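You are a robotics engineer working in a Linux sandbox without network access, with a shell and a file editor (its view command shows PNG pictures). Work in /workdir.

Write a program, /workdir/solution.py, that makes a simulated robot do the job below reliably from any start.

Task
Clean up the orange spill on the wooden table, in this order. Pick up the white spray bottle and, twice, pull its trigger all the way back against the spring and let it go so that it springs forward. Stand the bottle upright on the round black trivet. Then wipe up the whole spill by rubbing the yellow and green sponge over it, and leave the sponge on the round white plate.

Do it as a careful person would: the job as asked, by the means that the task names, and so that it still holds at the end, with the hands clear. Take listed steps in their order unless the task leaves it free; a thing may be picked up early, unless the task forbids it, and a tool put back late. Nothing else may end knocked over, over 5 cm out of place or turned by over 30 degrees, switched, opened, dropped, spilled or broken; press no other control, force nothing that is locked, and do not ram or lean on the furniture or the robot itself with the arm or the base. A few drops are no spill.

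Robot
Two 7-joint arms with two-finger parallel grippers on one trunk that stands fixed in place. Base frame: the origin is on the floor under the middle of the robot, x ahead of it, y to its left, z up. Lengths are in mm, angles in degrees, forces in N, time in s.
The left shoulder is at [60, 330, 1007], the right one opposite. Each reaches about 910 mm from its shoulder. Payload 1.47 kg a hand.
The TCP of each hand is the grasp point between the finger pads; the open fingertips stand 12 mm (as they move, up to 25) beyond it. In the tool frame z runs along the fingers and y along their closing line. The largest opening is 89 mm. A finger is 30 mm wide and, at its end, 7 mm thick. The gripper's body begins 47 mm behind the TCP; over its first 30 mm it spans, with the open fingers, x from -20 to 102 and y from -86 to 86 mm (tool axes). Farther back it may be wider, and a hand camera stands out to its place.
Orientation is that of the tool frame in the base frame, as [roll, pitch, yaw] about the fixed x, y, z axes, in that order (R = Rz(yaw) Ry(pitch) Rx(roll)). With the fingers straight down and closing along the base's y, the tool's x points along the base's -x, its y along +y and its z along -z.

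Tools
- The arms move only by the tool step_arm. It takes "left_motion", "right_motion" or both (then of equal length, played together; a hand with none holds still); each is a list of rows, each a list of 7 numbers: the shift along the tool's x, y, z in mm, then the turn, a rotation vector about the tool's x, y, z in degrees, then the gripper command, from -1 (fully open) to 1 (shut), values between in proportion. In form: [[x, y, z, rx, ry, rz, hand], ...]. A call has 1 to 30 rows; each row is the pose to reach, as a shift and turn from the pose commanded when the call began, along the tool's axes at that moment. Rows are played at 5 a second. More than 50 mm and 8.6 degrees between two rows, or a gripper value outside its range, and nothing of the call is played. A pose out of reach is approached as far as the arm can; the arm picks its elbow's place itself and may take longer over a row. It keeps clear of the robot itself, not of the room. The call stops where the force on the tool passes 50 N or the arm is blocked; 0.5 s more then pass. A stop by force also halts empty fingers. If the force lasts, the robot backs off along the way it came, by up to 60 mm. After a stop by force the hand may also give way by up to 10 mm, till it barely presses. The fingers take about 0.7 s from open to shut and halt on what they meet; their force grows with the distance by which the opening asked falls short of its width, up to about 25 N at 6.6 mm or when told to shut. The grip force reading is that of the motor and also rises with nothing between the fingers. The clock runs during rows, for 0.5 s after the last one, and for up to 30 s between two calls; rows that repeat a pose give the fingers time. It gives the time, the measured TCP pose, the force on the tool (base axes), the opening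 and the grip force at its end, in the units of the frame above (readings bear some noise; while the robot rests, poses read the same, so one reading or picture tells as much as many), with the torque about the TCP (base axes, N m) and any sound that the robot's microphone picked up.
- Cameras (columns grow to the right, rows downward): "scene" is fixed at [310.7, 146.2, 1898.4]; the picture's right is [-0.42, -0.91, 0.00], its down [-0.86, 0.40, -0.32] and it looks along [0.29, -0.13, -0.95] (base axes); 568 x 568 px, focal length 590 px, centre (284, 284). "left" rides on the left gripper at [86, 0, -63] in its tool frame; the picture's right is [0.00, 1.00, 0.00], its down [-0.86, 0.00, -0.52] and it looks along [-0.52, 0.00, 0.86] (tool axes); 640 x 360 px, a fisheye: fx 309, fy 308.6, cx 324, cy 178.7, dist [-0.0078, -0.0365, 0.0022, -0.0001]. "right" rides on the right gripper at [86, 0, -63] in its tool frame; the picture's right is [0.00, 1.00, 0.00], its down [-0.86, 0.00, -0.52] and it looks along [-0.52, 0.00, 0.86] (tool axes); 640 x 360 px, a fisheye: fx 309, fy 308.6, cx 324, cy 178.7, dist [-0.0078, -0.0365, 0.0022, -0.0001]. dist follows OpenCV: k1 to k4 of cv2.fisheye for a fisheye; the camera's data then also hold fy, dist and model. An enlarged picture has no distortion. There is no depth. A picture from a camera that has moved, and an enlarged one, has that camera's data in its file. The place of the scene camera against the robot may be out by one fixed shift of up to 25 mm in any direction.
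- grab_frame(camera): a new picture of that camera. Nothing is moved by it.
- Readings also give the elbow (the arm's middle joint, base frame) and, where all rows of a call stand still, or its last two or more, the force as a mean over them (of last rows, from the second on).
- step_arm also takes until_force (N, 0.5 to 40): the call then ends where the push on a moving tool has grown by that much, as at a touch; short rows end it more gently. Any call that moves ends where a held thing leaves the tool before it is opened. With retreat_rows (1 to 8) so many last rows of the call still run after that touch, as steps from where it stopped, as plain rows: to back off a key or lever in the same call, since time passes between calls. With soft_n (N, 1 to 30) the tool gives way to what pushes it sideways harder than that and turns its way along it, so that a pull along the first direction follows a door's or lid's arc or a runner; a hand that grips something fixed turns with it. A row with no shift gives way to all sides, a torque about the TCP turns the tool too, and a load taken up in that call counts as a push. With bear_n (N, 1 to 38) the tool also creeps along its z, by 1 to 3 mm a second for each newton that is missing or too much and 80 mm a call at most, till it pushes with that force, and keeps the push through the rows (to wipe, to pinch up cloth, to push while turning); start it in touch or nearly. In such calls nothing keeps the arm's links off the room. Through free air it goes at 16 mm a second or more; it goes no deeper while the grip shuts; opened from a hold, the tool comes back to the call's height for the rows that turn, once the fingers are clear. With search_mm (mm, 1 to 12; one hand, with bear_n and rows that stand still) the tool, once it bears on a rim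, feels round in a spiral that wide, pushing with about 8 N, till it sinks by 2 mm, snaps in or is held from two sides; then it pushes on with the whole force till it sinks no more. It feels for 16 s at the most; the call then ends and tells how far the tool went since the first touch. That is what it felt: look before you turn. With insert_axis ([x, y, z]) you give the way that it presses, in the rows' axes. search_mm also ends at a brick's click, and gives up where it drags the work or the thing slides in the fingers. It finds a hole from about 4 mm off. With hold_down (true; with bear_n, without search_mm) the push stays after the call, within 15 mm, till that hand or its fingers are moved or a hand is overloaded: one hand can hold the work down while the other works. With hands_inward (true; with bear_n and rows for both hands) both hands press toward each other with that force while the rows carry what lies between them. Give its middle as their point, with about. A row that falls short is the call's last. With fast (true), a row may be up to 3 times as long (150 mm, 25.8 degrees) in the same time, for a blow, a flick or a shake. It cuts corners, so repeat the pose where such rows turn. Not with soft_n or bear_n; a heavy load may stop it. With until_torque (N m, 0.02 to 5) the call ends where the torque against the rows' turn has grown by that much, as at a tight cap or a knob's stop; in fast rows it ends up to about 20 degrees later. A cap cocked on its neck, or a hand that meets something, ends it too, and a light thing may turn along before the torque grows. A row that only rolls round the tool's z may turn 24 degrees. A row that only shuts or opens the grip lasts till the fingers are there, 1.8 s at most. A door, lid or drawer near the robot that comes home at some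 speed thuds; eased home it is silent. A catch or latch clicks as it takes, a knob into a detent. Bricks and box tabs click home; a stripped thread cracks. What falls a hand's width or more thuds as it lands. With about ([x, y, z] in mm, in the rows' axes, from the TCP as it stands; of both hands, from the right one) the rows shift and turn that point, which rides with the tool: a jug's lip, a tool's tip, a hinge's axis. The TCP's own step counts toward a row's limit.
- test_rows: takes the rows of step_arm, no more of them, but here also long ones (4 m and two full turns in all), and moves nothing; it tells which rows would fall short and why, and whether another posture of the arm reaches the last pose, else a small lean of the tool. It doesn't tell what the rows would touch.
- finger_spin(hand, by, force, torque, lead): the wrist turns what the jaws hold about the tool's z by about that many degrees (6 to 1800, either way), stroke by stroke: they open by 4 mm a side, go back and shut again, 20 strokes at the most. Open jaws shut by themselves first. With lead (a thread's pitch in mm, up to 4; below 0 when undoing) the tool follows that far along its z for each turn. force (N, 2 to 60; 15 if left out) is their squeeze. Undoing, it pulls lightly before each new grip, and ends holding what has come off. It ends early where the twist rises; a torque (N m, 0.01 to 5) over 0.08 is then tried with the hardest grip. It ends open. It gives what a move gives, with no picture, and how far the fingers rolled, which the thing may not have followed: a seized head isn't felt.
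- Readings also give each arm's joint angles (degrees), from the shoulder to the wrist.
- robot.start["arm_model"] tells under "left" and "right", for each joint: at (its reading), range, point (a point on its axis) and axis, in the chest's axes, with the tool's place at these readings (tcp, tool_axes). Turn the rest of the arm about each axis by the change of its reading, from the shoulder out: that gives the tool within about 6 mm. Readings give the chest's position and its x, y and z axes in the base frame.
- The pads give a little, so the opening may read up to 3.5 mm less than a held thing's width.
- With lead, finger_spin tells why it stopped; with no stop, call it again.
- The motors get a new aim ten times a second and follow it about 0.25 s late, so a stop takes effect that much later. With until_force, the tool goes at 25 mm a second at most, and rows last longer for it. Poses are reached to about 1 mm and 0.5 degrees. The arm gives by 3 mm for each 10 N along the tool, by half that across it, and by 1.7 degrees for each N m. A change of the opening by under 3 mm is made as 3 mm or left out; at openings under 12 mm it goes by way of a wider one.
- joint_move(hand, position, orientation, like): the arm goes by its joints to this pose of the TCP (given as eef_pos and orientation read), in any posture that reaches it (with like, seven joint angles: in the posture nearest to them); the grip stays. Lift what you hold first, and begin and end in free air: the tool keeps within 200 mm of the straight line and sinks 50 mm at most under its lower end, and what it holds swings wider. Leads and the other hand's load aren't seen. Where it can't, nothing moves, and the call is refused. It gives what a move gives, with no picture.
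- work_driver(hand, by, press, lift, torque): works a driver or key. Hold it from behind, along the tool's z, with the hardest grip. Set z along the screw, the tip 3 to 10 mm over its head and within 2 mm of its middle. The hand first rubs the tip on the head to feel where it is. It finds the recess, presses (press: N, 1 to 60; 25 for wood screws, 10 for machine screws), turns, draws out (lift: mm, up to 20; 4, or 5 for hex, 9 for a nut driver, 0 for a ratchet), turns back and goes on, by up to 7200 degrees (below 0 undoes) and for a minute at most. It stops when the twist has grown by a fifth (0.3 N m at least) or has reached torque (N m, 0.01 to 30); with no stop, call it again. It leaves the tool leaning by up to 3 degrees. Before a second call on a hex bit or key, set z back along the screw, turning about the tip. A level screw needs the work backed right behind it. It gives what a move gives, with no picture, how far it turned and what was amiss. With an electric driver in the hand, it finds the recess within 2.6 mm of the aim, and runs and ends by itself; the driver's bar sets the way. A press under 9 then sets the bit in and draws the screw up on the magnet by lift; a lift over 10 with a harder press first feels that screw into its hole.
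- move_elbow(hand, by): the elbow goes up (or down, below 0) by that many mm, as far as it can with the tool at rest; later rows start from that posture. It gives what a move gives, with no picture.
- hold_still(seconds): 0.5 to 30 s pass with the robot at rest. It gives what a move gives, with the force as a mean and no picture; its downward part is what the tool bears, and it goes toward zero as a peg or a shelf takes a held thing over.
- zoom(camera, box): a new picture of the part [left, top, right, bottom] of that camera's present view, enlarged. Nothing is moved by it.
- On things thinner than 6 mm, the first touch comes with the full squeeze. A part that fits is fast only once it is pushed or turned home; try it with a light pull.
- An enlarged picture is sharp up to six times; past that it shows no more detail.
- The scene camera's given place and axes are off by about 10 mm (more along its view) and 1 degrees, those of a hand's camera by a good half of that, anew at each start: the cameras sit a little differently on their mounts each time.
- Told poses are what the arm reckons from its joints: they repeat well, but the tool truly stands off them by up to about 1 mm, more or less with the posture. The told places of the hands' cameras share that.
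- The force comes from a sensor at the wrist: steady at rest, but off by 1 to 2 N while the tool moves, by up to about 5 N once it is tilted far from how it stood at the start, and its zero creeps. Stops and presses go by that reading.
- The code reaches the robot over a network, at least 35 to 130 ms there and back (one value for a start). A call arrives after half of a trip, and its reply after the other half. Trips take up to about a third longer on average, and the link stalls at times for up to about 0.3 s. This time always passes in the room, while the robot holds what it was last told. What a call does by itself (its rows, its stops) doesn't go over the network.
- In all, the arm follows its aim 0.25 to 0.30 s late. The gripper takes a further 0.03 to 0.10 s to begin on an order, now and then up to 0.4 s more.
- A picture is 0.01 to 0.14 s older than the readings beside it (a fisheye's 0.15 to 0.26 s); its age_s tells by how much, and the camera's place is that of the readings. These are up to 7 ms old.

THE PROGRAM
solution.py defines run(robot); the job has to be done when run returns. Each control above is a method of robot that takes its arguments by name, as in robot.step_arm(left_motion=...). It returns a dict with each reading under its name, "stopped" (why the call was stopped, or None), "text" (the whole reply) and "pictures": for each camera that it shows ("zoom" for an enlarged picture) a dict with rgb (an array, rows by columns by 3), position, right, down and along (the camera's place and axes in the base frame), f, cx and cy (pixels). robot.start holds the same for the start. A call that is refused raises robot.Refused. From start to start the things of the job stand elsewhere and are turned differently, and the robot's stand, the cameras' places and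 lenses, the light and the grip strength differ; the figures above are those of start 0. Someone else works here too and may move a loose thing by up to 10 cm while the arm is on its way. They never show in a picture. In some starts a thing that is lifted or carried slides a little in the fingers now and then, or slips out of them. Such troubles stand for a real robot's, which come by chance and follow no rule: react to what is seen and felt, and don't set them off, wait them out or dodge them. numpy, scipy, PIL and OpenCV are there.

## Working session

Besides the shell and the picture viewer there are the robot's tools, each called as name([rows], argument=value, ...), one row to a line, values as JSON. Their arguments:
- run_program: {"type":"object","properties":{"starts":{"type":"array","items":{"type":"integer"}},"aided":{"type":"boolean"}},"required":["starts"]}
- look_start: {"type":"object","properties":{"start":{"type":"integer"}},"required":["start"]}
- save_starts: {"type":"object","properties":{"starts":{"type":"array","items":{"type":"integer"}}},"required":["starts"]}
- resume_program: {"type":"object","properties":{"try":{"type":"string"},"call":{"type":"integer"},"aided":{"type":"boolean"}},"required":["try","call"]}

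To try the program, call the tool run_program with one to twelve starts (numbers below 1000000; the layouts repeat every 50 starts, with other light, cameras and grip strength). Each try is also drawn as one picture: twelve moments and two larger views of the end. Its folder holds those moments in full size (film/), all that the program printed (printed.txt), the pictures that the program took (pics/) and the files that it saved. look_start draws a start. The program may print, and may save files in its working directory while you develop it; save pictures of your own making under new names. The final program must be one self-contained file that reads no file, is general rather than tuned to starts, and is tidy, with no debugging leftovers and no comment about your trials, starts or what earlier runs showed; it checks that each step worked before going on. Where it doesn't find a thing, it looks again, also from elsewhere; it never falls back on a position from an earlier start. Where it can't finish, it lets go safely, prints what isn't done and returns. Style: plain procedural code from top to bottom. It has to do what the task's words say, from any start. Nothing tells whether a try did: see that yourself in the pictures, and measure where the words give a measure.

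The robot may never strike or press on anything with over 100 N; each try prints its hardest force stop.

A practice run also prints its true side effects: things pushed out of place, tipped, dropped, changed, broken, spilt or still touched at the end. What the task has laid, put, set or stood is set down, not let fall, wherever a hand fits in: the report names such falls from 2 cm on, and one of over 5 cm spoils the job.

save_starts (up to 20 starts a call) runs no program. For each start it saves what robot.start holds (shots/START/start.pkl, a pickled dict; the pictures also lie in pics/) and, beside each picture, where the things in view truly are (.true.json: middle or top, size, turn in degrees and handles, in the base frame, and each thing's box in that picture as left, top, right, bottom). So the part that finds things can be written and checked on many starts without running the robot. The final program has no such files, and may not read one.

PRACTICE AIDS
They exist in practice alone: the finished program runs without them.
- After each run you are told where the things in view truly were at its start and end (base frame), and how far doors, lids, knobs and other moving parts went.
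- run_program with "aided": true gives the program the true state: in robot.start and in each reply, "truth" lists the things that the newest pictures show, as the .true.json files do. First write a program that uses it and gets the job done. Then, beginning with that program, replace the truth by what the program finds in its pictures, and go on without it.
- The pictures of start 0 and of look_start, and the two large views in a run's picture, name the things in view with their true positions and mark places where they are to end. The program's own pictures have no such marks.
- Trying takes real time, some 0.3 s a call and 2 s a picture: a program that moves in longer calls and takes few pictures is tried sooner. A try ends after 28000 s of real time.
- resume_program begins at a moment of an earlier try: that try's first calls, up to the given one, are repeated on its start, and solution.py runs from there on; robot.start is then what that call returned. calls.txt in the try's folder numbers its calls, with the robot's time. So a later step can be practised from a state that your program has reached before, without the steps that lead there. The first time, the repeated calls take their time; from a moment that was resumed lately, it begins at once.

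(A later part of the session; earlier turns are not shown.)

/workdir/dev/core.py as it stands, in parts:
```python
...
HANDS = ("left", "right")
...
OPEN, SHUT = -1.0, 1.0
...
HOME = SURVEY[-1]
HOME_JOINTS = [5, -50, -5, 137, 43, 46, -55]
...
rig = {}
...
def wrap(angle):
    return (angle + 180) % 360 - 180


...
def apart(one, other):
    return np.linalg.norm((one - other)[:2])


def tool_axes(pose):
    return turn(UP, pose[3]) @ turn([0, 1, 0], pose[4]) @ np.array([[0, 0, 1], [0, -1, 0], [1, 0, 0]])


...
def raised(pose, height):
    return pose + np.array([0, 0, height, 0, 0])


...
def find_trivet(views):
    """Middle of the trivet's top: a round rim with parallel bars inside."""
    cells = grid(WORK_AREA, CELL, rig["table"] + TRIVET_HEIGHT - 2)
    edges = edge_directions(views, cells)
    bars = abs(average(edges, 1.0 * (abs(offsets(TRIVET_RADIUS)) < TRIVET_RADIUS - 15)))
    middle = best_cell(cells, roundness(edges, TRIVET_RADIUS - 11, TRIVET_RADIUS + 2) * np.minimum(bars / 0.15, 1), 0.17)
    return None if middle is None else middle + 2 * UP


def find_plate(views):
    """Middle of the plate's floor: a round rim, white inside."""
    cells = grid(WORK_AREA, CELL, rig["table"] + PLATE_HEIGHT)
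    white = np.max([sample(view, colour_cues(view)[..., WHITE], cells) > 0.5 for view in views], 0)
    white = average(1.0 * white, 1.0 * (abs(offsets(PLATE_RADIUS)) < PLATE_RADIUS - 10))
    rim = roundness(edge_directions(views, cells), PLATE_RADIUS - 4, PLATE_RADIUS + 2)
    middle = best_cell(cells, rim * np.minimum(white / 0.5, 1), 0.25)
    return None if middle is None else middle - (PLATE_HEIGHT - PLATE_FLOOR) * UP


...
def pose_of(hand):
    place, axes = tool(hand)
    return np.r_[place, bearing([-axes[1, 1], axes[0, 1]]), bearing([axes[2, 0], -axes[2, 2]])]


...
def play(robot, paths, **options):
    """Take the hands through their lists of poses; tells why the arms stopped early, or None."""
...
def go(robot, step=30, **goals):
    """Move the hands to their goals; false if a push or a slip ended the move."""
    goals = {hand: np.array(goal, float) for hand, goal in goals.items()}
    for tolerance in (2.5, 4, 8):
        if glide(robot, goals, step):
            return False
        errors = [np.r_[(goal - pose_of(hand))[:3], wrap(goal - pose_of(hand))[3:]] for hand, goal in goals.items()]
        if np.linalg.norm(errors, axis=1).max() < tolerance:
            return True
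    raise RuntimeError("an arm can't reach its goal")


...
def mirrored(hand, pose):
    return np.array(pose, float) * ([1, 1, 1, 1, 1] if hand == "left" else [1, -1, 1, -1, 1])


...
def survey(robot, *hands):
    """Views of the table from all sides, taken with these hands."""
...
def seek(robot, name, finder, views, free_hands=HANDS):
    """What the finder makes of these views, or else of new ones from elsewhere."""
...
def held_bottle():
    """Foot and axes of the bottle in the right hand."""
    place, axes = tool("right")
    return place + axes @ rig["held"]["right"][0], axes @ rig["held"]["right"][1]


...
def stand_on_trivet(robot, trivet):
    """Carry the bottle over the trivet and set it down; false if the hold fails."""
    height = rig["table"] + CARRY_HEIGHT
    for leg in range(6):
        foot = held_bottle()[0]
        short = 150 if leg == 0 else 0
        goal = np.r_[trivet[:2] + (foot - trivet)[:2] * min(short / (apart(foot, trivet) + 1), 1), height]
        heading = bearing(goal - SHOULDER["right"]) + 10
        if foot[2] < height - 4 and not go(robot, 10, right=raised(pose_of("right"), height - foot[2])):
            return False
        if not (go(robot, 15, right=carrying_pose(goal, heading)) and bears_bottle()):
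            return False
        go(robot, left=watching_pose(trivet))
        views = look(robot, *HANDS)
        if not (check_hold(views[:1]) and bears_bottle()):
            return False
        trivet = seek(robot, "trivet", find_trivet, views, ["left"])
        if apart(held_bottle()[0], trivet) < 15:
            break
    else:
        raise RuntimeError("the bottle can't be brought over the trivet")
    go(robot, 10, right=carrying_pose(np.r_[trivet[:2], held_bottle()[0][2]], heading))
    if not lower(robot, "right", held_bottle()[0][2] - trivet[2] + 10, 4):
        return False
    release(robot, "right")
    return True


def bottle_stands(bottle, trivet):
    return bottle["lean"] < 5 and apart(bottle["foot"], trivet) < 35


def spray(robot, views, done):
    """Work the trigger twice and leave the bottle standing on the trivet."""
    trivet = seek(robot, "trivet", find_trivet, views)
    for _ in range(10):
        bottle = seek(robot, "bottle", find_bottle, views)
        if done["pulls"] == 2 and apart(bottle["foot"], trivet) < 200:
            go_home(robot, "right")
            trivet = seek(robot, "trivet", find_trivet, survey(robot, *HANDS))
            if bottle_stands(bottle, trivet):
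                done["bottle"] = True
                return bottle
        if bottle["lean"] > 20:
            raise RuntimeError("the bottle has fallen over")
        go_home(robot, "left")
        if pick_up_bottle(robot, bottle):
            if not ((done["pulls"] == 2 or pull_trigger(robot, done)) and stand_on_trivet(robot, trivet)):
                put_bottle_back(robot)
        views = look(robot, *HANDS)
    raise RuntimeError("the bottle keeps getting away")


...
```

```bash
    corners = ((low + high) / 2 + np.array(corners + [(0, 0)]) * half) @ axes.T
    legs = [np.linspace(a, b, int(np.linalg.norm(b - a) / 12) + 2)[1:] for a, b in zip(corners, corners[1:])]
    return np.concatenate([corners[:1], *legs])


def rub(robot, spill, done):
    """Rub till the views show none of the spill; false if the sponge is lost."""
    middle, points = spill["points"].mean(0), spill["points"]
    heading = bearing(middle - SHOULDER["left"])
    for margin in (18, 22, 26, 26):
        path = rubbing_path(points, heading, margin)
        if not (carry_sponge(robot, np.r_[path[0], 0]) and go(robot, 15, left=np.r_[pose_of("left")[:3], heading, pose_of("left")[4]])
                and lower(robot, "left", CARRY_HEIGHT + 10, 3)):
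            return False
        for first in range(0, len(path), 28):
            touching = pose_of("left")
            if play(robot, {"left": [np.r_[point, touching[2:]] for point in path[first:first + 28]]}, bear_n=5):
                return False
        if not carry_sponge(robot, middle + turn(UP, heading) @ [-35, 115, 0]):
            return False
        views = look(robot, *HANDS)
        if not holds_sponge(views):
            return False
        left, in_sight = spill_left(views, spill)
        if len(left) < 6 and in_sight > 0.97:
            done["spill"] = True
            return True
    raise RuntimeError("some of the spill won't come off")


def lay_on_plate(robot, plate):
    """Carry the sponge over the plate and set it down; false if it is lost."""
    for _ in range(4):
        if not carry_sponge(robot, plate):
            return False
        views = look(robot, *HANDS)
        if not holds_sponge(views):
            return False
        plate = seek(robot, "plate", find_plate, views, ["right"])
        if apart(pose_of("left")[:3], plate) < 15:
            break
    else:
        raise RuntimeError("the sponge can't be brought over the plate")
    if not lower(robot, "left", CARRY_HEIGHT + 5, 2):
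        return False
    release(robot, "left")
    return True


def put_sponge_back(robot):
    """Lay the sponge where it hangs, if the hand still has it, and draw the hand away."""
    if holds_sponge(look(robot, "left")):
        lower(robot, "left", max(pose_of("left")[2] - rig["table"] - SPONGE_HEIGHT + 2, 1), 2)
    release(robot, "left")


def wipe(robot, spill, bottle, done):
    """Wipe up the spill and leave the sponge on the plate."""
    views, laid = look(robot, *HANDS), False
    for _ in range(10):
        sponge = seek(robot, "sponge", find_sponge, views)
        plate = seek(robot, "plate", find_plate, views)
        if laid and apart(sponge["top"], plate) < 40:
            done["sponge"] = True
            return
        laid = False
        if pick_up_sponge(robot, sponge, bottle, plate):
            laid = (done["spill"] or rub(robot, spill, done)) and lay_on_plate(robot, plate)
            if not laid:
                put_sponge_back(robot)
        go_home(robot, "left")
        views = look(robot, *HANDS)
    raise RuntimeError("the sponge keeps getting away")


# ---------------------------------------------------------------- the job

def let_go(robot):
    """Set down whatever the hands hold and raise them."""
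    try:
        if rig["held"]["left"]:
            put_sponge_back(robot)
        if rig["grip"]["left"] != OPEN or rig["held"]["right"]:
            release(robot, "left")
        if rig["held"]["right"]:
            put_bottle_back(robot)
        go_home(robot, *HANDS)
    except (RuntimeError, robot.Refused) as trouble:
        print("The hands can't be cleared:", trouble)


def run(robot):
    rig.update(reading=robot.start, table=860.0, mount={hand: np.zeros(6) for hand in HANDS},
               grip={hand: OPEN for hand in HANDS}, held={hand: None for hand in HANDS})
    done = {"pulls": 0, "bottle": False, "spill": False, "sponge": False}
    try:
        views = seek(robot, "table", calibrate, survey(robot, *HANDS))
        spill = seek(robot, "spill", find_spill, views)
        bottle = spray(robot, views, done)
        wipe(robot, spill, bottle, done)
        go_home(robot, *HANDS)
        print("Done: two pulls, bottle on the trivet, spill wiped up, sponge on the plate.")
    except (RuntimeError, robot.Refused) as trouble:
        let_go(robot)
        steps = {"pull the trigger twice": done["pulls"] == 2, "stand the bottle on the trivet": done["bottle"],
                 "wipe up the spill": done["spill"], "leave the sponge on the plate": done["sponge"]}
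        print(f"Stopped because {trouble}. Not done: " + "; ".join(step for step, ok in steps.items() if not ok))
E
cat > dev/harness.py <<'E'

# ======== development harness
import sys, pickle, time, traceback, functools
REC = []; LOG = []; NOW = {"call": 0, "truth": {}, "depth": 0}
def _fmt(x):
    if isinstance(x, dict):
        if "foot" in x: return "bottle(foot %s yaw %.0f lean %.1f m %.2f s %.0f)" % (np.round(x["foot"], 1), bearing(x["axes"][:, 0]), x.get("lean", 0), x.get("match", 0), x.get("score", 0))
        if "points" in x: return "spill(%s n %d size %s lvl %.2f)" % (x["points"].mean(0).round(), len(x["points"]), np.ptp(x["points"], axis=0), x["level"])
        if "rgb" in x: return "view"
        return "{" + " ".join(f"{k}:{_fmt(v)}" for k, v in x.items()) + "}"
    if isinstance(x, np.ndarray): return str(np.round(x, 1).tolist()) if x.size < 8 else "n=%d" % len(x)
    if isinstance(x, (list, tuple)): return "[" + " ".join(map(_fmt, x)) + "]"
    if isinstance(x, float): return "%.2f" % x
    return str(x)
def _trace(name, enter=False):
    f = globals()[name]
    @functools.wraps(f)
    def g(*a, **k):
        if enter: print(" " * NOW["depth"] + ">", name, "call", NOW["call"])
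        NOW["depth"] += 1
        try: out = f(*a, **k)
        finally: NOW["depth"] -= 1
        extra = ""
        if name == "check_hold": extra = " rel %s truth %s" % (_fmt((tool("right")[0] - held_bottle()[0]) @ held_bottle()[1] - GRIP_POINT), _tr("spray bottle"))
        if name == "find_bottle": extra = " truth " + _tr("spray bottle")
        if name == "find_trivet": extra = " truth " + _tr("trivet")
        if name == "find_plate": extra = " truth " + _tr("side plate")
        if name == "find_sponge": extra = " truth " + _tr("sponge")
        if name == "trigger_angle": extra = " gap %s truth %s" % (gap("left"), NOW["truth"].get("spray bottle trigger", {}).get("now"))
        if name == "calibrate": out_s = _fmt(rig["mount"]) + " %.1f" % rig["table"] if out else "None"
        else: out_s = _fmt(out)
        print(" " * NOW["depth"] + "<", name, out_s, extra, NOW.pop("score", ""))
        return out
    globals()[name] = g
def _tr(n):
    t = NOW["truth"].get(n)
    return "-" if not t else "%s %s %s" % (t["centre"], (t["yaw"] + 360) % 360 - 180 if "yaw" in t else "", t.get("tilt", ""))
_best_cell = best_cell
def best_cell(cells, score, least):
    NOW["score"] = "score %.2f/%.2f" % (score.max(), least); return _best_cell(cells, score, least)
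for _n in "calibrate find_bottle find_trivet find_plate find_sponge find_spill spill_left check_hold trigger_angle holds_sponge lower".split(): _trace(_n)
for _n in "pick_up_bottle put_bottle_back pull_trigger stand_on_trivet pick_up_sponge rub lay_on_plate put_sponge_back survey let_go right_bottle".split():
    if _n in globals(): _trace(_n, True)
class _Robot:
    def __init__(self, robot): self._r = robot; self.start = robot.start; self.Refused = robot.Refused
    def __getattr__(self, name):
        def call(**k):
            NOW["call"] += 1
            r = getattr(self._r, name)(**k)
            for t in r.get("truth") or []: NOW["truth"][t["name"]] = t
            if name == "grab_frame":
                c = dict(r["pictures"][k["camera"]]); c["rgb"] = cv2.imencode(".png", c["rgb"])[1]
                REC.append(dict(tag=sys._getframe(2).f_code.co_name, call=NOW["call"], name=k["camera"], cam=c, truth=r.get("truth") or [], r={a: b for a, b in rig["reading"].items() if a not in ("pictures", "truth", "arm_model")}))
            if name in ("step_arm", "joint_move"):
                for h in HANDS:
                    if h + "_motion" in k or k.get("hand") == h:
                        rig["reading"] = r
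                        print(" " * NOW["depth"] + "  .%d t%.0f %s %s %s j%s F%s gap %s/%s %s %s" % (NOW["call"], r["t"], name[0], h[0], np.round(pose_of(h)).astype(int).tolist(), np.round(r[h + "_joint angles"]).astype(int).tolist(), r[h + "_force"], r[h + "_finger_gap"], r[h + "_finger_force"], "STOP " + r["stopped"][:90] if r["stopped"] else "", r.get("sound", "")))
            return r
        return call
_run = globals().get("dev_run", run)
def run(robot):
    old = sys.stdout
    sys.stdout = open("log.txt", "w", buffering=1)
    try: _run(_Robot(robot))
    except Exception:
        traceback.print_exc(file=sys.stdout); raise
    finally:
        sys.stdout = old
        pickle.dump(REC, open("rec.pkl", "wb")); pickle.dump({k: rig[k] for k in ("mount", "table")}, open("cal.pkl", "wb"))
        print(open("log.txt").read().strip().split("\n")[-1])
E
cat > dev/f2.py <<'E'
import sys; sys.path.insert(0,'dev')
from rec import *
import core, time
from core import *
CAL=pickle.load(open('dev/cal.pkl','rb'))
SC={}
_b=core.best_cell
def bc(cells,score,least):
    best=np.unravel_index(score.argmax(),score.shape); m=score.copy(); m[np.linalg.norm(cells-cells[best],axis=-1)<110]=0; SC['s']='%.2f/%.2f'%(score.max(),m.max()); return _b(cells,score,0)
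core.best_cell=bc
for run in sorted(CAL):
    R=load(run); rig.update(CAL[run]); V=[v for v in R if v['name']!='scene']
    for v in V: v['view']=mounted(dict(v['cam'],hand=v['name']),rig['mount'][v['name']])
    s=run[9:].ljust(3); T={t['name']:t for x in V if x['tag']=='survey' for t in x['truth']}
    get=lambda tag,h='left right':[x['view'] for x in V if x['tag']==tag and x['name'] in h]
    for tag in('survey','presented','over trivet','placed'):
        c=find_trivet(get(tag)); s+=' |T %3.0f %s'%(apart(c,np.array(T['trivet']['centre'])),SC['s'])
    for tag in('survey','bottle done','over plate','end'):
        c=find_plate(get(tag)); s+=' |P %3.0f %s'%(apart(c,np.array(T['side plate']['centre'])),SC['s'])
    sp=find_spill(get('survey')); s+=' |spill %s %s %.2f'%(len(sp['points']),np.ptp(sp['points'],axis=0)[:2],sp['level'])
    for tag in('bottle done','wipe check','end'):
        l,q=spill_left(get(tag),sp); s+=' %d %.2f'%(len(l),q)
    print(s)
E
python dev/f2.py
```

```text
10  |T   3 0.40/0.12 |T   5 0.33/0.12 |T 971 0.11/0.10 |T 755 0.12/0.10 |P   1 0.88/0.22 |P   1 0.84/0.13 |P   1 0.59/0.11 |P   1 0.84/0.12 |spill 1161 [66. 82.] 0.55 4560 1.00 0 1.00 0 1.00
9   |T   3 0.50/0.12 |T   2 0.37/0.12 |T  21 0.17/0.11 |T   2 0.13/0.10 |P   1 0.85/0.27 |P   1 0.77/0.14 |P   1 0.59/0.11 |P   1 0.77/0.14 |spill 1158 [66. 80.] 0.55 4573 1.00 0 1.00 0 1.00
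11  |T   1 0.61/0.10 |T   2 0.53/0.13 |T   3 0.28/0.12 |T   1 0.39/0.14 |P   1 0.82/0.11 |P   1 0.67/0.21 |P   1 0.58/0.14 |P   1 0.67/0.22 |spill 1163 [66. 80.] 0.55 4578 1.00 0 1.00 0 1.00
12  |T   6 0.45/0.12 |T   4 0.48/0.14 |T   3 0.24/0.12 |T   3 0.34/0.14 |P   3 0.89/0.23 |P   3 0.78/0.10 |P   1 0.65/0.09 |P   3 0.79/0.11 |spill 1047 [60. 78.] 0.53 4417 1.00 4498 1.00 4385 1.00
13  |T   5 0.51/0.10 |T   6 0.46/0.10 |T   5 0.28/0.07 |T   1 0.36/0.13 |P   1 0.87/0.10 |P   3 0.85/0.09 |P   1 0.60/0.14 |P   3 0.85/0.08 |spill 1066 [62. 78.] 0.55 4460 1.00 4620 1.00 4470 1.00
14  |T   0 0.42/0.07 |T   0 0.45/0.06 |T   6 0.25/0.09 |T   0 0.34/0.07 |P   0 0.77/0.30 |P   2 0.74/0.11 |P   0 0.63/0.08 |P   2 0.74/0.11 |spill 1185 [66. 82.] 0.56 4479 1.00 0 1.00 0 1.00
15  |T   3 0.49/0.07 |T   3 0.48/0.11 |T   3 0.28/0.07 |T   3 0.39/0.09 |P   1 0.86/0.17 |P   1 0.85/0.17 |P   1 0.65/0.15 |P   1 0.85/0.18 |spill 1175 [66. 82.] 0.55 4678 1.00 0 1.00 0 1.00
16  |T   1 0.57/0.09 |T   1 0.50/0.13 |T   1 0.28/0.11 |T   1 0.37/0.15 |P   1 0.86/0.08 |P   1 0.84/0.13 |P   1 0.60/0.11 |P   1 0.83/0.13 |spill 1114 [62. 80.] 0.54 4310 1.00 0 1.00 0 1.00
17  |T   2 0.51/0.12 |T   2 0.46/0.11 |T  16 0.13/0.09 |T 972 0.11/0.09 |P   1 0.91/0.09 |P   1 0.85/0.08 |P   1 0.63/0.09 |P   1 0.85/0.09 |spill 1086 [62. 80.] 0.53 4364 1.00 0 1.00 0 1.00
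18  |T   1 0.46/0.07 |T   1 0.47/0.09 |T  29 0.10/0.08 |T   1 0.25/0.07 |P   3 0.79/0.29 |P   3 0.72/0.13 |P   1 0.61/0.09 |P   3 0.72/0.13 |spill 1137 [64. 80.] 0.55 4573 1.00 0 1.00 0 1.00
19  |T   1 0.44/0.09 |T   1 0.40/0.09 |T   4 0.31/0.10 |T   1 0.36/0.12 |P   2 0.86/0.20 |P   2 0.85/0.13 |P   0 0.66/0.11 |P   2 0.85/0.12 |spill 1147 [66. 82.] 0.56 4472 1.00 0 1.00 0 1.00
```

```bash
cd /workdir; cat > dev/ed.py <<'E'
def edit(*pairs, f='/workdir/dev/core.py'):
    s=open(f).read()
    for a,b in pairs:
        assert s.count(a)==1,(s.count(a),a)
        s=s.replace(a,b)
    open(f,'w').write(s)
def func(name,new,f='/workdir/dev/core.py'):
    import re
    s=open(f).read(); i=s.index('\ndef %s('%name)+1; m=re.search(r'\n\n\n',s[i:]); j=i+m.start() if m else len(s.rstrip())
    open(f,'w').write(s[:i]+new.strip('\n')+s[j:] if new else s[:i]+s[j+3:])
E
python - <<'E'
import sys; sys.path.insert(0,'dev')
from ed import *
func('glide','''
def way_to(hand, goal):
    way = goal - pose_of(hand)
    return np.r_[way[:3], wrap(way[3:])]


def glide(robot, goals, step, **options):
    """Move the hands straight to their goals, by this many mm a row at most."""
    ways = {hand: way_to(hand, goal) for hand, goal in goals.items()}
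    rows = max(max(np.linalg.norm(way[:3]) / step, np.linalg.norm(way[3:]) / min(step / 3, 7)) for way in ways.values())
    shares = np.linspace(0, 1, int(rows) + 2)[1:, None]
    return play(robot, {hand: pose_of(hand) + shares * way for hand, way in ways.items()}, **options)
''')
edit(('''        errors = [np.r_[(goal - pose_of(hand))[:3], wrap(goal - pose_of(hand))[3:]] for hand, goal in goals.items()]
        if np.linalg.norm(errors, axis=1).max() < tolerance:''','''        if all(np.linalg.norm(way_to(hand, goal)) < tolerance for hand, goal in goals.items()):'''),
("np.minimum(bars / 0.15, 1), 0.17)","np.minimum(bars / 0.15, 1), 0.19)"),("np.minimum(white / 0.5, 1), 0.25)","np.minimum(white / 0.5, 1), 0.4)"),
('''        if rig["grip"]["left"] != OPEN or rig["held"]["right"]:
''','''        if apart(pose_of("left"), pose_of("right")) < 100:
'''),
('''        views = seek(robot, "table", calibrate, survey(robot, *HANDS))
''','''        go(robot, **{hand: raised(pose_of(hand), HOME[2] - pose_of(hand)[2]) for hand in HANDS})
        for hand in HANDS:
            take_home_posture(robot, hand)
        views = seek(robot, "table", calibrate, survey(robot, *HANDS))
'''),
('''        if done["pulls"] == 2 and apart(bottle["foot"], trivet) < 200:
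            go_home(robot, "right")
            trivet = seek(robot, "trivet", find_trivet, survey(robot, *HANDS))
            if bottle_stands(bottle, trivet):
                done["bottle"] = True
                return bottle
''','''        if done["pulls"] == 2:
            trivet = seek(robot, "trivet", find_trivet, views)
            if bottle["lean"] < 5 and apart(bottle["foot"], trivet) < 35:
                done["bottle"] = True
                go_home(robot, *HANDS)
                return bottle
'''),
('''        trivet = seek(robot, "trivet", find_trivet, views, ["left"])
        if apart(held_bottle()[0], trivet) < 15:
''','''        seen = seek(robot, "trivet", find_trivet, views, ["left"]) if short else find_trivet(views)
        trivet = trivet if seen is None else seen
        if apart(held_bottle()[0], trivet) < 15:
'''))
func('bottle_stands','')
func('go_home','''
def take_home_posture(robot, hand):
    home = mirrored(hand, HOME)
    angles = Rotation.from_matrix(tool_axes(home)).as_euler("xyz", degrees=True)
    rig["reading"] = robot.joint_move(hand=hand, position=home[:3].tolist(), orientation=angles.tolist(), like=HOME_JOINTS)


def go_home(robot, *hands):
    """Bring the hands to their resting poses, high over the table, and unwind an arm that has twisted."""
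    go(robot, **{hand: mirrored(hand, HOME) for hand in hands})
    for hand in hands:
        if np.abs(np.array(rig["reading"][hand + "_joint angles"]) - HOME_JOINTS).max() > 60:
            take_home_posture(robot, hand)
''')
E
cat > dev/mk.sh <<'E'
cd /workdir; cat dev/core.py "$@" dev/harness.py > solution.py; python -c "import solution"
E
sh dev/mk.sh
```

```text
(no output)
```

run_program(starts=[2,12], aided=true)

```text
start 2: the program ran to its end; ended at 173 s after 132 calls; force stops 0; side effects: none; picture: runs/010_start2/film.png
truly, at the start (base frame, mm): spray bottle middle [723.0, -52.0, 995.0], turned 82.0 degrees; spray bottle trigger middle [717.0, -89.0, 1085.0], turned to -0.0 degrees (shut 0.0, open 20.0); trivet middle [640.0, -352.0, 869.0], turned 69.0 degrees; sponge middle [557.0, 49.0, 876.0]; side plate middle [597.0, 369.0, 870.0], turned 57.0 degrees
truly, at the end (base frame, mm): spray bottle middle [635.0, -346.0, 1013.0], turned 8.0 degrees; spray bottle trigger middle [599.0, -351.0, 1103.0], turned to -0.0 degrees (shut 0.0, open 20.0); trivet middle [640.0, -352.0, 869.0], turned 69.0 degrees; sponge middle [597.0, 369.0, 882.0]; side plate middle [597.0, 369.0, 870.0], turned 57.0 degrees
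truly, parts that move: spray bottle trigger turns from 0 (shut) to 20 (open) degrees: -0 at the start, -0 to 20 on the way, -0 at the end; hot plate dial turns from 0 (shut) to -240 (open) degrees: -0 at the start, -0 to -0 on the way, -0 at the end
Done: two pulls, bottle on the trivet, spill wiped up, sponge on the plate.

start 12: the program ran to its end; ended at 175 s after 137 calls; force stops 0; side effects: none; picture: runs/010_start12/film.png
truly, at the start (base frame, mm): spray bottle middle [562.0, -162.0, 995.0], turned -94.0 degrees; spray bottle trigger middle [564.0, -125.0, 1085.0], turned to -0.0 degrees (shut 0.0, open 20.0); trivet middle [760.0, -384.0, 869.0], turned 172.0 degrees; sponge middle [523.0, 106.0, 876.0]; side plate middle [542.0, 303.0, 870.0], turned 22.0 degrees
truly, at the end (base frame, mm): spray bottle middle [763.0, -382.0, 1013.0], turned -174.0 degrees; spray bottle trigger middle [799.0, -377.0, 1103.0], turned to -0.0 degrees (shut 0.0, open 20.0); trivet middle [760.0, -384.0, 869.0], turned 172.0 degrees; sponge middle [542.0, 302.0, 882.0]; side plate middle [542.0, 303.0, 870.0], turned 22.0 degrees
truly, parts that move: spray bottle trigger turns from 0 (shut) to 20 (open) degrees: -0 at the start, -0 to 20 on the way, -0 at the end; hot plate dial turns from 0 (shut) to -240 (open) degrees: -0 at the start, -0 to -0 on the way, -0 at the end
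Done: two pulls, bottle on the trivet, spill wiped up, sponge on the plate.
```

```bash
cd /workdir; cut -c1-175 runs/010_start2/log.txt | sed -n '14,200p'
```

```text
   .17 t22 s l [440, 261, 1250, -35, 28] j[2, -50, -4, 138, 43, 46, -55] F[0.3, -0.7, 0.0] gap 88.7/0.0  
   .17 t22 s r [440, -260, 1249, 35, 27] j[2, -50, -4, 138, 43, 44, -54] F[0.2, -0.7, 0.0] gap 88.7/0.0  
< survey [view view view view view view view view]  
< calibrate {left:[3.0, -2.6, -11.8, -0.4, 0.4, 0.1] right:[6.5, -1.6, 3.6, -0.1, 0.5, 0.0]} 859.9  
< find_spill spill([703. 101. 860.] n 1187 size [68. 82.  0.] lvl 0.56)  
< find_trivet [640.0, -354.0, 877.9]  truth [640.0, -352.0, 869.0] -111.0 0 score 0.50/0.19
< find_bottle bottle(foot [724.9 -49.3 859.9] yaw -98 lean 0.0 m 0.71 s 4241)  truth [723.0, -52.0, 995.0] -98.0 0 
  .21 t33 s l [441, 260, 1250, -35, 28] j[2, -50, -3, 138, 43, 45, -54] F[0.5, -0.2, 0.1] gap 88.7/0.0  
> pick_up_bottle call 21
   .22 t36 s r [702, -116, 1190, 72, 45] j[11, 28, -10, 57, 47, 79, -71] F[-0.1, 0.3, 0.0] gap 88.7/0.1  
 < find_bottle bottle(foot [724.1 -50.5 859.9] yaw -98 lean 0.0 m 0.75 s 1221)  truth [723.0, -52.0, 995.0] -98.0 0 
   .26 t39 s r [713, -84, 1154, 72, 45] j[14, 30, -9, 60, 46, 73, -72] F[-0.2, 0.0, -0.5] gap 88.7/0.1  
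 < find_bottle bottle(foot [724.7 -50.7 859.9] yaw -99 lean 0.0 m 0.78 s 1727)  truth [723.0, -52.0, 995.0] -98.0 0 
   .30 t43 s r [726, -51, 1120, 71, 45] j[17, 33, -8, 61, 46, 67, -71] F[-0.1, 0.1, 0.1] gap 88.7/0.1  
   .34 t46 s r [726, -51, 1121, 71, 45] j[17, 33, -8, 61, 46, 67, -71] F[-0.3, 1.7, 1.9] gap 24.1/27.4  
   .35 t49 s r [725, -50, 1158, 71, 45] j[16, 35, -8, 52, 45, 72, -67] F[0.1, 0.2, -8.0] gap 24.1/27.5  
< pick_up_bottle True  
> pull_trigger call 35
   .36 t52 s r [724, -52, 1160, 25, 45] j[42, 19, -24, 83, 17, 35, -13] F[0.3, -0.4, -8.1] gap 24.1/28.7  
   .37 t55 s l [660, 61, 1125, -65, 0] j[33, 13, -27, 110, 113, 66, -125] F[0.9, -0.5, 0.7] gap 88.7/0.1  
 < check_hold True  rel [0.6, -0.0, 0.9] truth [724.0, -53.0, 1034.0] -155.0 0 
   .40 t58 s l [691, -1, 1104, -65, 0] j[35, 23, -23, 100, 119, 62, -125] F[0.1, -0.4, 0.0] gap 88.7/0.1  
 < check_hold True  rel [0.1, -0.0, 1.5] truth [724.0, -52.0, 1034.0] -155.0 0 
   .43 t60 s l [715, -56, 1103, -65, 0] j[37, 30, -21, 89, 121, 56, -123] F[0.6, -0.6, 0.5] gap 88.7/0.0  
 < check_hold True  rel [-0.2, -0.0, 1.5] truth [724.0, -52.0, 1034.0] -155.0 0 
   .46 t63 s l [716, -54, 1102, -65, 0] j[36, 31, -21, 89, 122, 57, -124] F[1.0, 1.8, 0.2] gap 52.4/27.8  
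 < check_hold True  rel [-0.7, -0.0, 1.9] truth [723.0, -54.0, 1035.0] -155.0 0 
 < trigger_angle 18  gap 52.4 truth 20.0 
   .49 t66 s l [716, -56, 1103, -64, 0] j[37, 31, -21, 89, 122, 56, -123] F[0.5, -0.8, 0.3] gap 88.7/0.0  
 < check_hold True  rel [-0.2, 0.0, 1.2] truth [723.0, -52.0, 1034.0] -155.0 0 
 < trigger_angle -2  gap 88.7 truth -0.0 
   .52 t68 s l [716, -54, 1102, -65, 0] j[36, 31, -21, 89, 121, 57, -123] F[1.0, 2.0, 0.4] gap 52.4/27.0  
 < check_hold True  rel [-0.4, -0.0, 1.6] truth [723.0, -54.0, 1035.0] -155.0 0 
 < trigger_angle 18  gap 52.4 truth 20.0 
   .55 t71 s l [716, -56, 1103, -65, 0] j[36, 31, -21, 89, 122, 57, -123] F[0.6, -0.7, 0.4] gap 88.7/0.2  
 < check_hold True  rel [-0.1, -0.0, 1.5] truth [723.0, -52.0, 1034.0] -155.0 0 
 < trigger_angle -2  gap 88.7 truth -0.0 
   .58 t75 s l [660, 62, 1103, -65, 0] j[31, 14, -24, 111, 114, 66, -128] F[0.5, -0.6, 0.3] gap 88.7/0.1  
   .59 t78 s l [440, 260, 1251, -35, 28] j[4, -50, -5, 138, 42, 45, -53] F[0.3, -0.2, 0.3] gap 88.7/0.0  
< pull_trigger True  
> stand_on_trivet call 59
   .60 t82 s r [681, -211, 1163, 21, 45] j[36, 0, -27, 104, 16, 32, -22] F[0.4, -1.1, -8.0] gap 24.1/27.2  
   .61 t84 s l [491, 49, 1230, -69, 12] j[38, -24, -16, 126, 80, 44, -97] F[0.1, -0.5, 0.2] gap 88.4/0.0  
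 < check_hold True  rel [2.6, -0.0, -1.1] truth [678.0, -211.0, 1037.0] -159.0 0 
 < find_trivet [638.0, -354.0, 877.9]  truth [640.0, -352.0, 869.0] -111.0 0 score 0.34/0.19
   .65 t88 s r [635, -354, 1158, 8, 44] j[31, -13, -33, 118, 2, 28, -13] F[0.2, -0.8, -8.2] gap 24.1/27.6  
   .66 t89 s l [489, 50, 1230, -70, 12] j[38, -24, -16, 126, 80, 44, -97] F[0.1, -0.6, 0.4] gap 88.7/0.0  
 < check_hold True  rel [1.6, -0.0, -2.3] truth [635.0, -354.0, 1033.0] -172.0 1 
 < find_trivet [636.0, -346.0, 877.9]  truth [640.0, -352.0, 869.0] -111.0 0 score 0.21/0.19
   .70 t91 s r [634, -346, 1158, 7, 44] j[31, -13, -32, 118, 1, 27, -11] F[0.4, -1.3, -7.9] gap 24.1/27.8  
    .71 t94 s r [634, -346, 1139, 8, 44] j[31, -13, -32, 121, 2, 24, -12] F[0.7, -0.9, -5.3] gap 24.1/28.2 STOP stopped in row 10 (right hand): the force on the tool changed b
 < lower True  
   .72 t95 s r [634, -346, 1138, 8, 44] j[31, -12, -32, 121, 2, 25, -12] F[0.2, -0.9, -0.2] gap 88.7/0.0  
   .73 t97 s r [556, -357, 1215, 7, 44] j[24, -29, -24, 122, -7, 40, -6] F[0.7, -1.1, -0.7] gap 88.7/0.0  
< stand_on_trivet True  
< find_bottle bottle(foot [ 638.6 -347.4  877.9] yaw -173 lean 0.0 m 0.75 s 878)  truth [635.0, -346.0, 1013.0] -172.0 0 
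< find_trivet [642.0, -352.0, 877.9]  truth [640.0, -352.0, 869.0] -111.0 0 score 0.24/0.19
  .77 t102 s l [440, 260, 1250, -35, 28] j[4, -50, -5, 138, 41, 44, -53] F[0.4, -0.4, 0.1] gap 88.7/0.1  
  .77 t102 s r [440, -260, 1249, 35, 28] j[37, -58, -24, 141, -1, 34, -23] F[0.2, -0.6, -0.4] gap 88.7/0.1  
< find_sponge {top:[558.0, 50.0, 891.9] heading:159}  truth [557.0, 49.0, 876.0]   score 0.93/0.35
< find_plate [596.0, 370.0, 865.9]  truth [597.0, 369.0, 870.0] -123.0 0 score 0.73/0.40
> pick_up_sponge call 80
   .81 t106 s l [524, 64, 997, -21, 70] j[-22, -3, 52, 121, -1, 41, 11] F[0.0, -0.6, 0.0] gap 88.7/0.2  
 < find_sponge {top:[556.0, 48.0, 891.9] heading:159}  truth [557.0, 49.0, 876.0]   score 0.91/0.35
   .84 t109 s l [539, 54, 940, -21, 70] j[-19, 8, 51, 122, -17, 34, 22] F[0.4, -0.2, 0.2] gap 88.7/0.1  
 < find_sponge {top:[556.0, 48.0, 891.9] heading:159}  truth [557.0, 49.0, 876.0]   score 0.91/0.35
   .87 t112 s l [557, 48, 892, -21, 70] j[-14, 18, 46, 120, -31, 30, 32] F[-0.2, 0.0, -0.1] gap 88.7/0.1  
   .88 t114 s l [557, 48, 895, -21, 70] j[-14, 18, 46, 119, -31, 31, 32] F[-1.1, 0.4, 4.0] gap 45.6/8.0  
 < holds_sponge True  
< pick_up_sponge True  
> rub call 90
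   .91 t116 s l [556, 48, 932, -21, 70] j[-17, 14, 50, 118, -24, 35, 26] F[0.4, 0.0, 0.1] gap 45.2/7.1  
   .92 t119 s l [682, 78, 933, -22, 70] j[-10, 34, 41, 92, -30, 44, 19] F[0.0, -0.4, 0.2] gap 45.2/6.2  
   .93 t119 s l [682, 78, 934, -20, 70] j[-10, 33, 40, 92, -31, 44, 21] F[0.1, 0.0, -0.1] gap 45.2/6.7  
    .94 t123 s l [682, 78, 897, -20, 70] j[-9, 36, 39, 94, -34, 40, 23] F[-0.2, 0.0, 1.6] gap 45.2/7.5 STOP stopped in row 15 (left hand): the force on the tool changed by as 
 < lower True  
   .95 t129 s l [699, 81, 893, -20, 70] j[-7, 38, 36, 90, -33, 41, 21] F[-1.6, -2.0, 3.8] gap 45.6/7.7  
   .96 t132 s l [708, 99, 892, -20, 70] j[-8, 38, 35, 90, -31, 40, 18] F[1.0, -3.6, 5.4] gap 45.6/8.1  
   .97 t134 s l [707, 102, 930, -20, 70] j[-8, 36, 36, 88, -29, 45, 16] F[0.3, -0.5, 0.2] gap 45.2/6.2  
   .98 t135 s l [708, 99, 934, -20, 70] j[-8, 36, 36, 87, -28, 45, 16] F[0.2, -0.4, 0.0] gap 45.2/6.9  
   .99 t137 s l [709, 221, 934, -10, 69] j[-19, 28, 34, 97, -23, 40, 14] F[-0.3, -0.4, -0.4] gap 45.2/6.4  
 < holds_sponge True  
 < spill_left [[] 1.00]  
< rub True  
> lay_on_plate call 102
   .103 t139 s l [709, 221, 934, -10, 69] j[-19, 28, 34, 97, -24, 40, 14] F[0.2, -0.4, -0.2] gap 45.2/6.2  
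   .104 t142 s l [596, 370, 934, 4, 69] j[-40, 3, 36, 127, -4, 30, 3] F[0.1, -0.3, -0.3] gap 45.2/6.8  
 < holds_sponge True  
 < find_plate [598.0, 370.0, 865.9]  truth [597.0, 369.0, 870.0] -123.0 0 score 0.62/0.40
    .108 t147 s l [596, 370, 904, 4, 69] j[-39, 7, 34, 129, -9, 25, 6] F[0.2, -0.3, 0.9] gap 45.2/6.8 STOP stopped in row 13 (left hand): the force on the tool changed by as m
 < lower True  
   .109 t148 s l [596, 370, 904, 4, 69] j[-39, 7, 34, 129, -9, 25, 6] F[0.1, -0.2, 0.0] gap 88.7/0.1  
   .110 t150 s l [557, 367, 1007, 4, 69] j[-38, -12, 32, 128, 10, 42, -7] F[0.5, 0.1, -0.1] gap 88.7/0.0  
< lay_on_plate True  
  .111 t153 s l [441, 260, 1250, -35, 28] j[-6, -49, 0, 136, 49, 50, -58] F[0.7, -0.7, -0.3] gap 88.7/0.2  
< find_sponge None  truth [597.0, 369.0, 882.0]   score 0.01/0.35
> survey call 114
   .115 t155 s l [440, 260, 1250, -35, 28] j[-5, -50, 0, 137, 49, 49, -58] F[0.4, -0.4, -0.3] gap 88.7/0.0  
   .115 t155 s r [440, -260, 1250, 35, 28] j[37, -58, -24, 140, -1, 34, -23] F[0.3, -0.4, -0.4] gap 88.7/0.0  
   .116 t160 s l [380, 220, 1250, -170, 90] j[29, -16, -7, 85, -2, 111, -149] F[-0.3, -0.1, 0.0] gap 88.7/0.1  
   .116 t160 s r [380, -221, 1251, 170, 90] j[106, -36, -46, 83, -29, 120, -120] F[-0.2, 0.1, 0.1] gap 88.7/0.1  
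   .120 t163 s l [450, 250, 1230, -110, 55] j[13, -1, -22, 79, 34, 116, -108] F[0.3, -0.2, 0.8] gap 88.7/0.0  
   .120 t163 s r [450, -250, 1230, 110, 55] j[97, -35, -70, 82, 2, 106, -80] F[-0.3, 0.7, 0.2] gap 88.7/0.0  
   .124 t168 s l [560, 300, 1250, -65, 25] j[7, -8, -26, 101, 62, 83, -91] F[0.3, -0.4, 0.2] gap 88.7/0.1  
   .124 t168 s r [560, -298, 1250, 65, 25] j[75, -43, -65, 105, 18, 58, -66] F[-0.1, 0.0, -0.3] gap 88.7/0.0  
   .128 t170 s l [440, 260, 1250, -35, 28] j[-5, -50, 0, 137, 49, 49, -58] F[-0.2, -0.3, -0.1] gap 88.7/0.1  
   .128 t170 s r [439, -260, 1250, 35, 28] j[29, -55, -19, 140, 12, 36, -32] F[0.0, -0.5, 0.0] gap 88.7/0.1  
< survey [view view view view view view view view]  
< find_sponge {top:[598.0, 372.0, 891.9] heading:3}  truth [597.0, 369.0, 882.0]   score 0.50/0.35
< find_plate [596.0, 370.0, 865.9]  truth [597.0, 369.0, 870.0] -123.0 0 score 0.72/0.40
  .132 t173 s l [439, 260, 1251, -35, 28] j[-5, -50, 0, 137, 49, 49, -58] F[0.3, -0.4, -0.1] gap 88.7/0.2  
  .132 t173 s r [440, -260, 1250, 35, 28] j[29, -55, -19, 140, 12, 36, -32] F[0.2, -0.4, -0.4] gap 88.7/0.0  
Done: two pulls, bottle on the trivet, spill wiped up, sponge on the plate.
```

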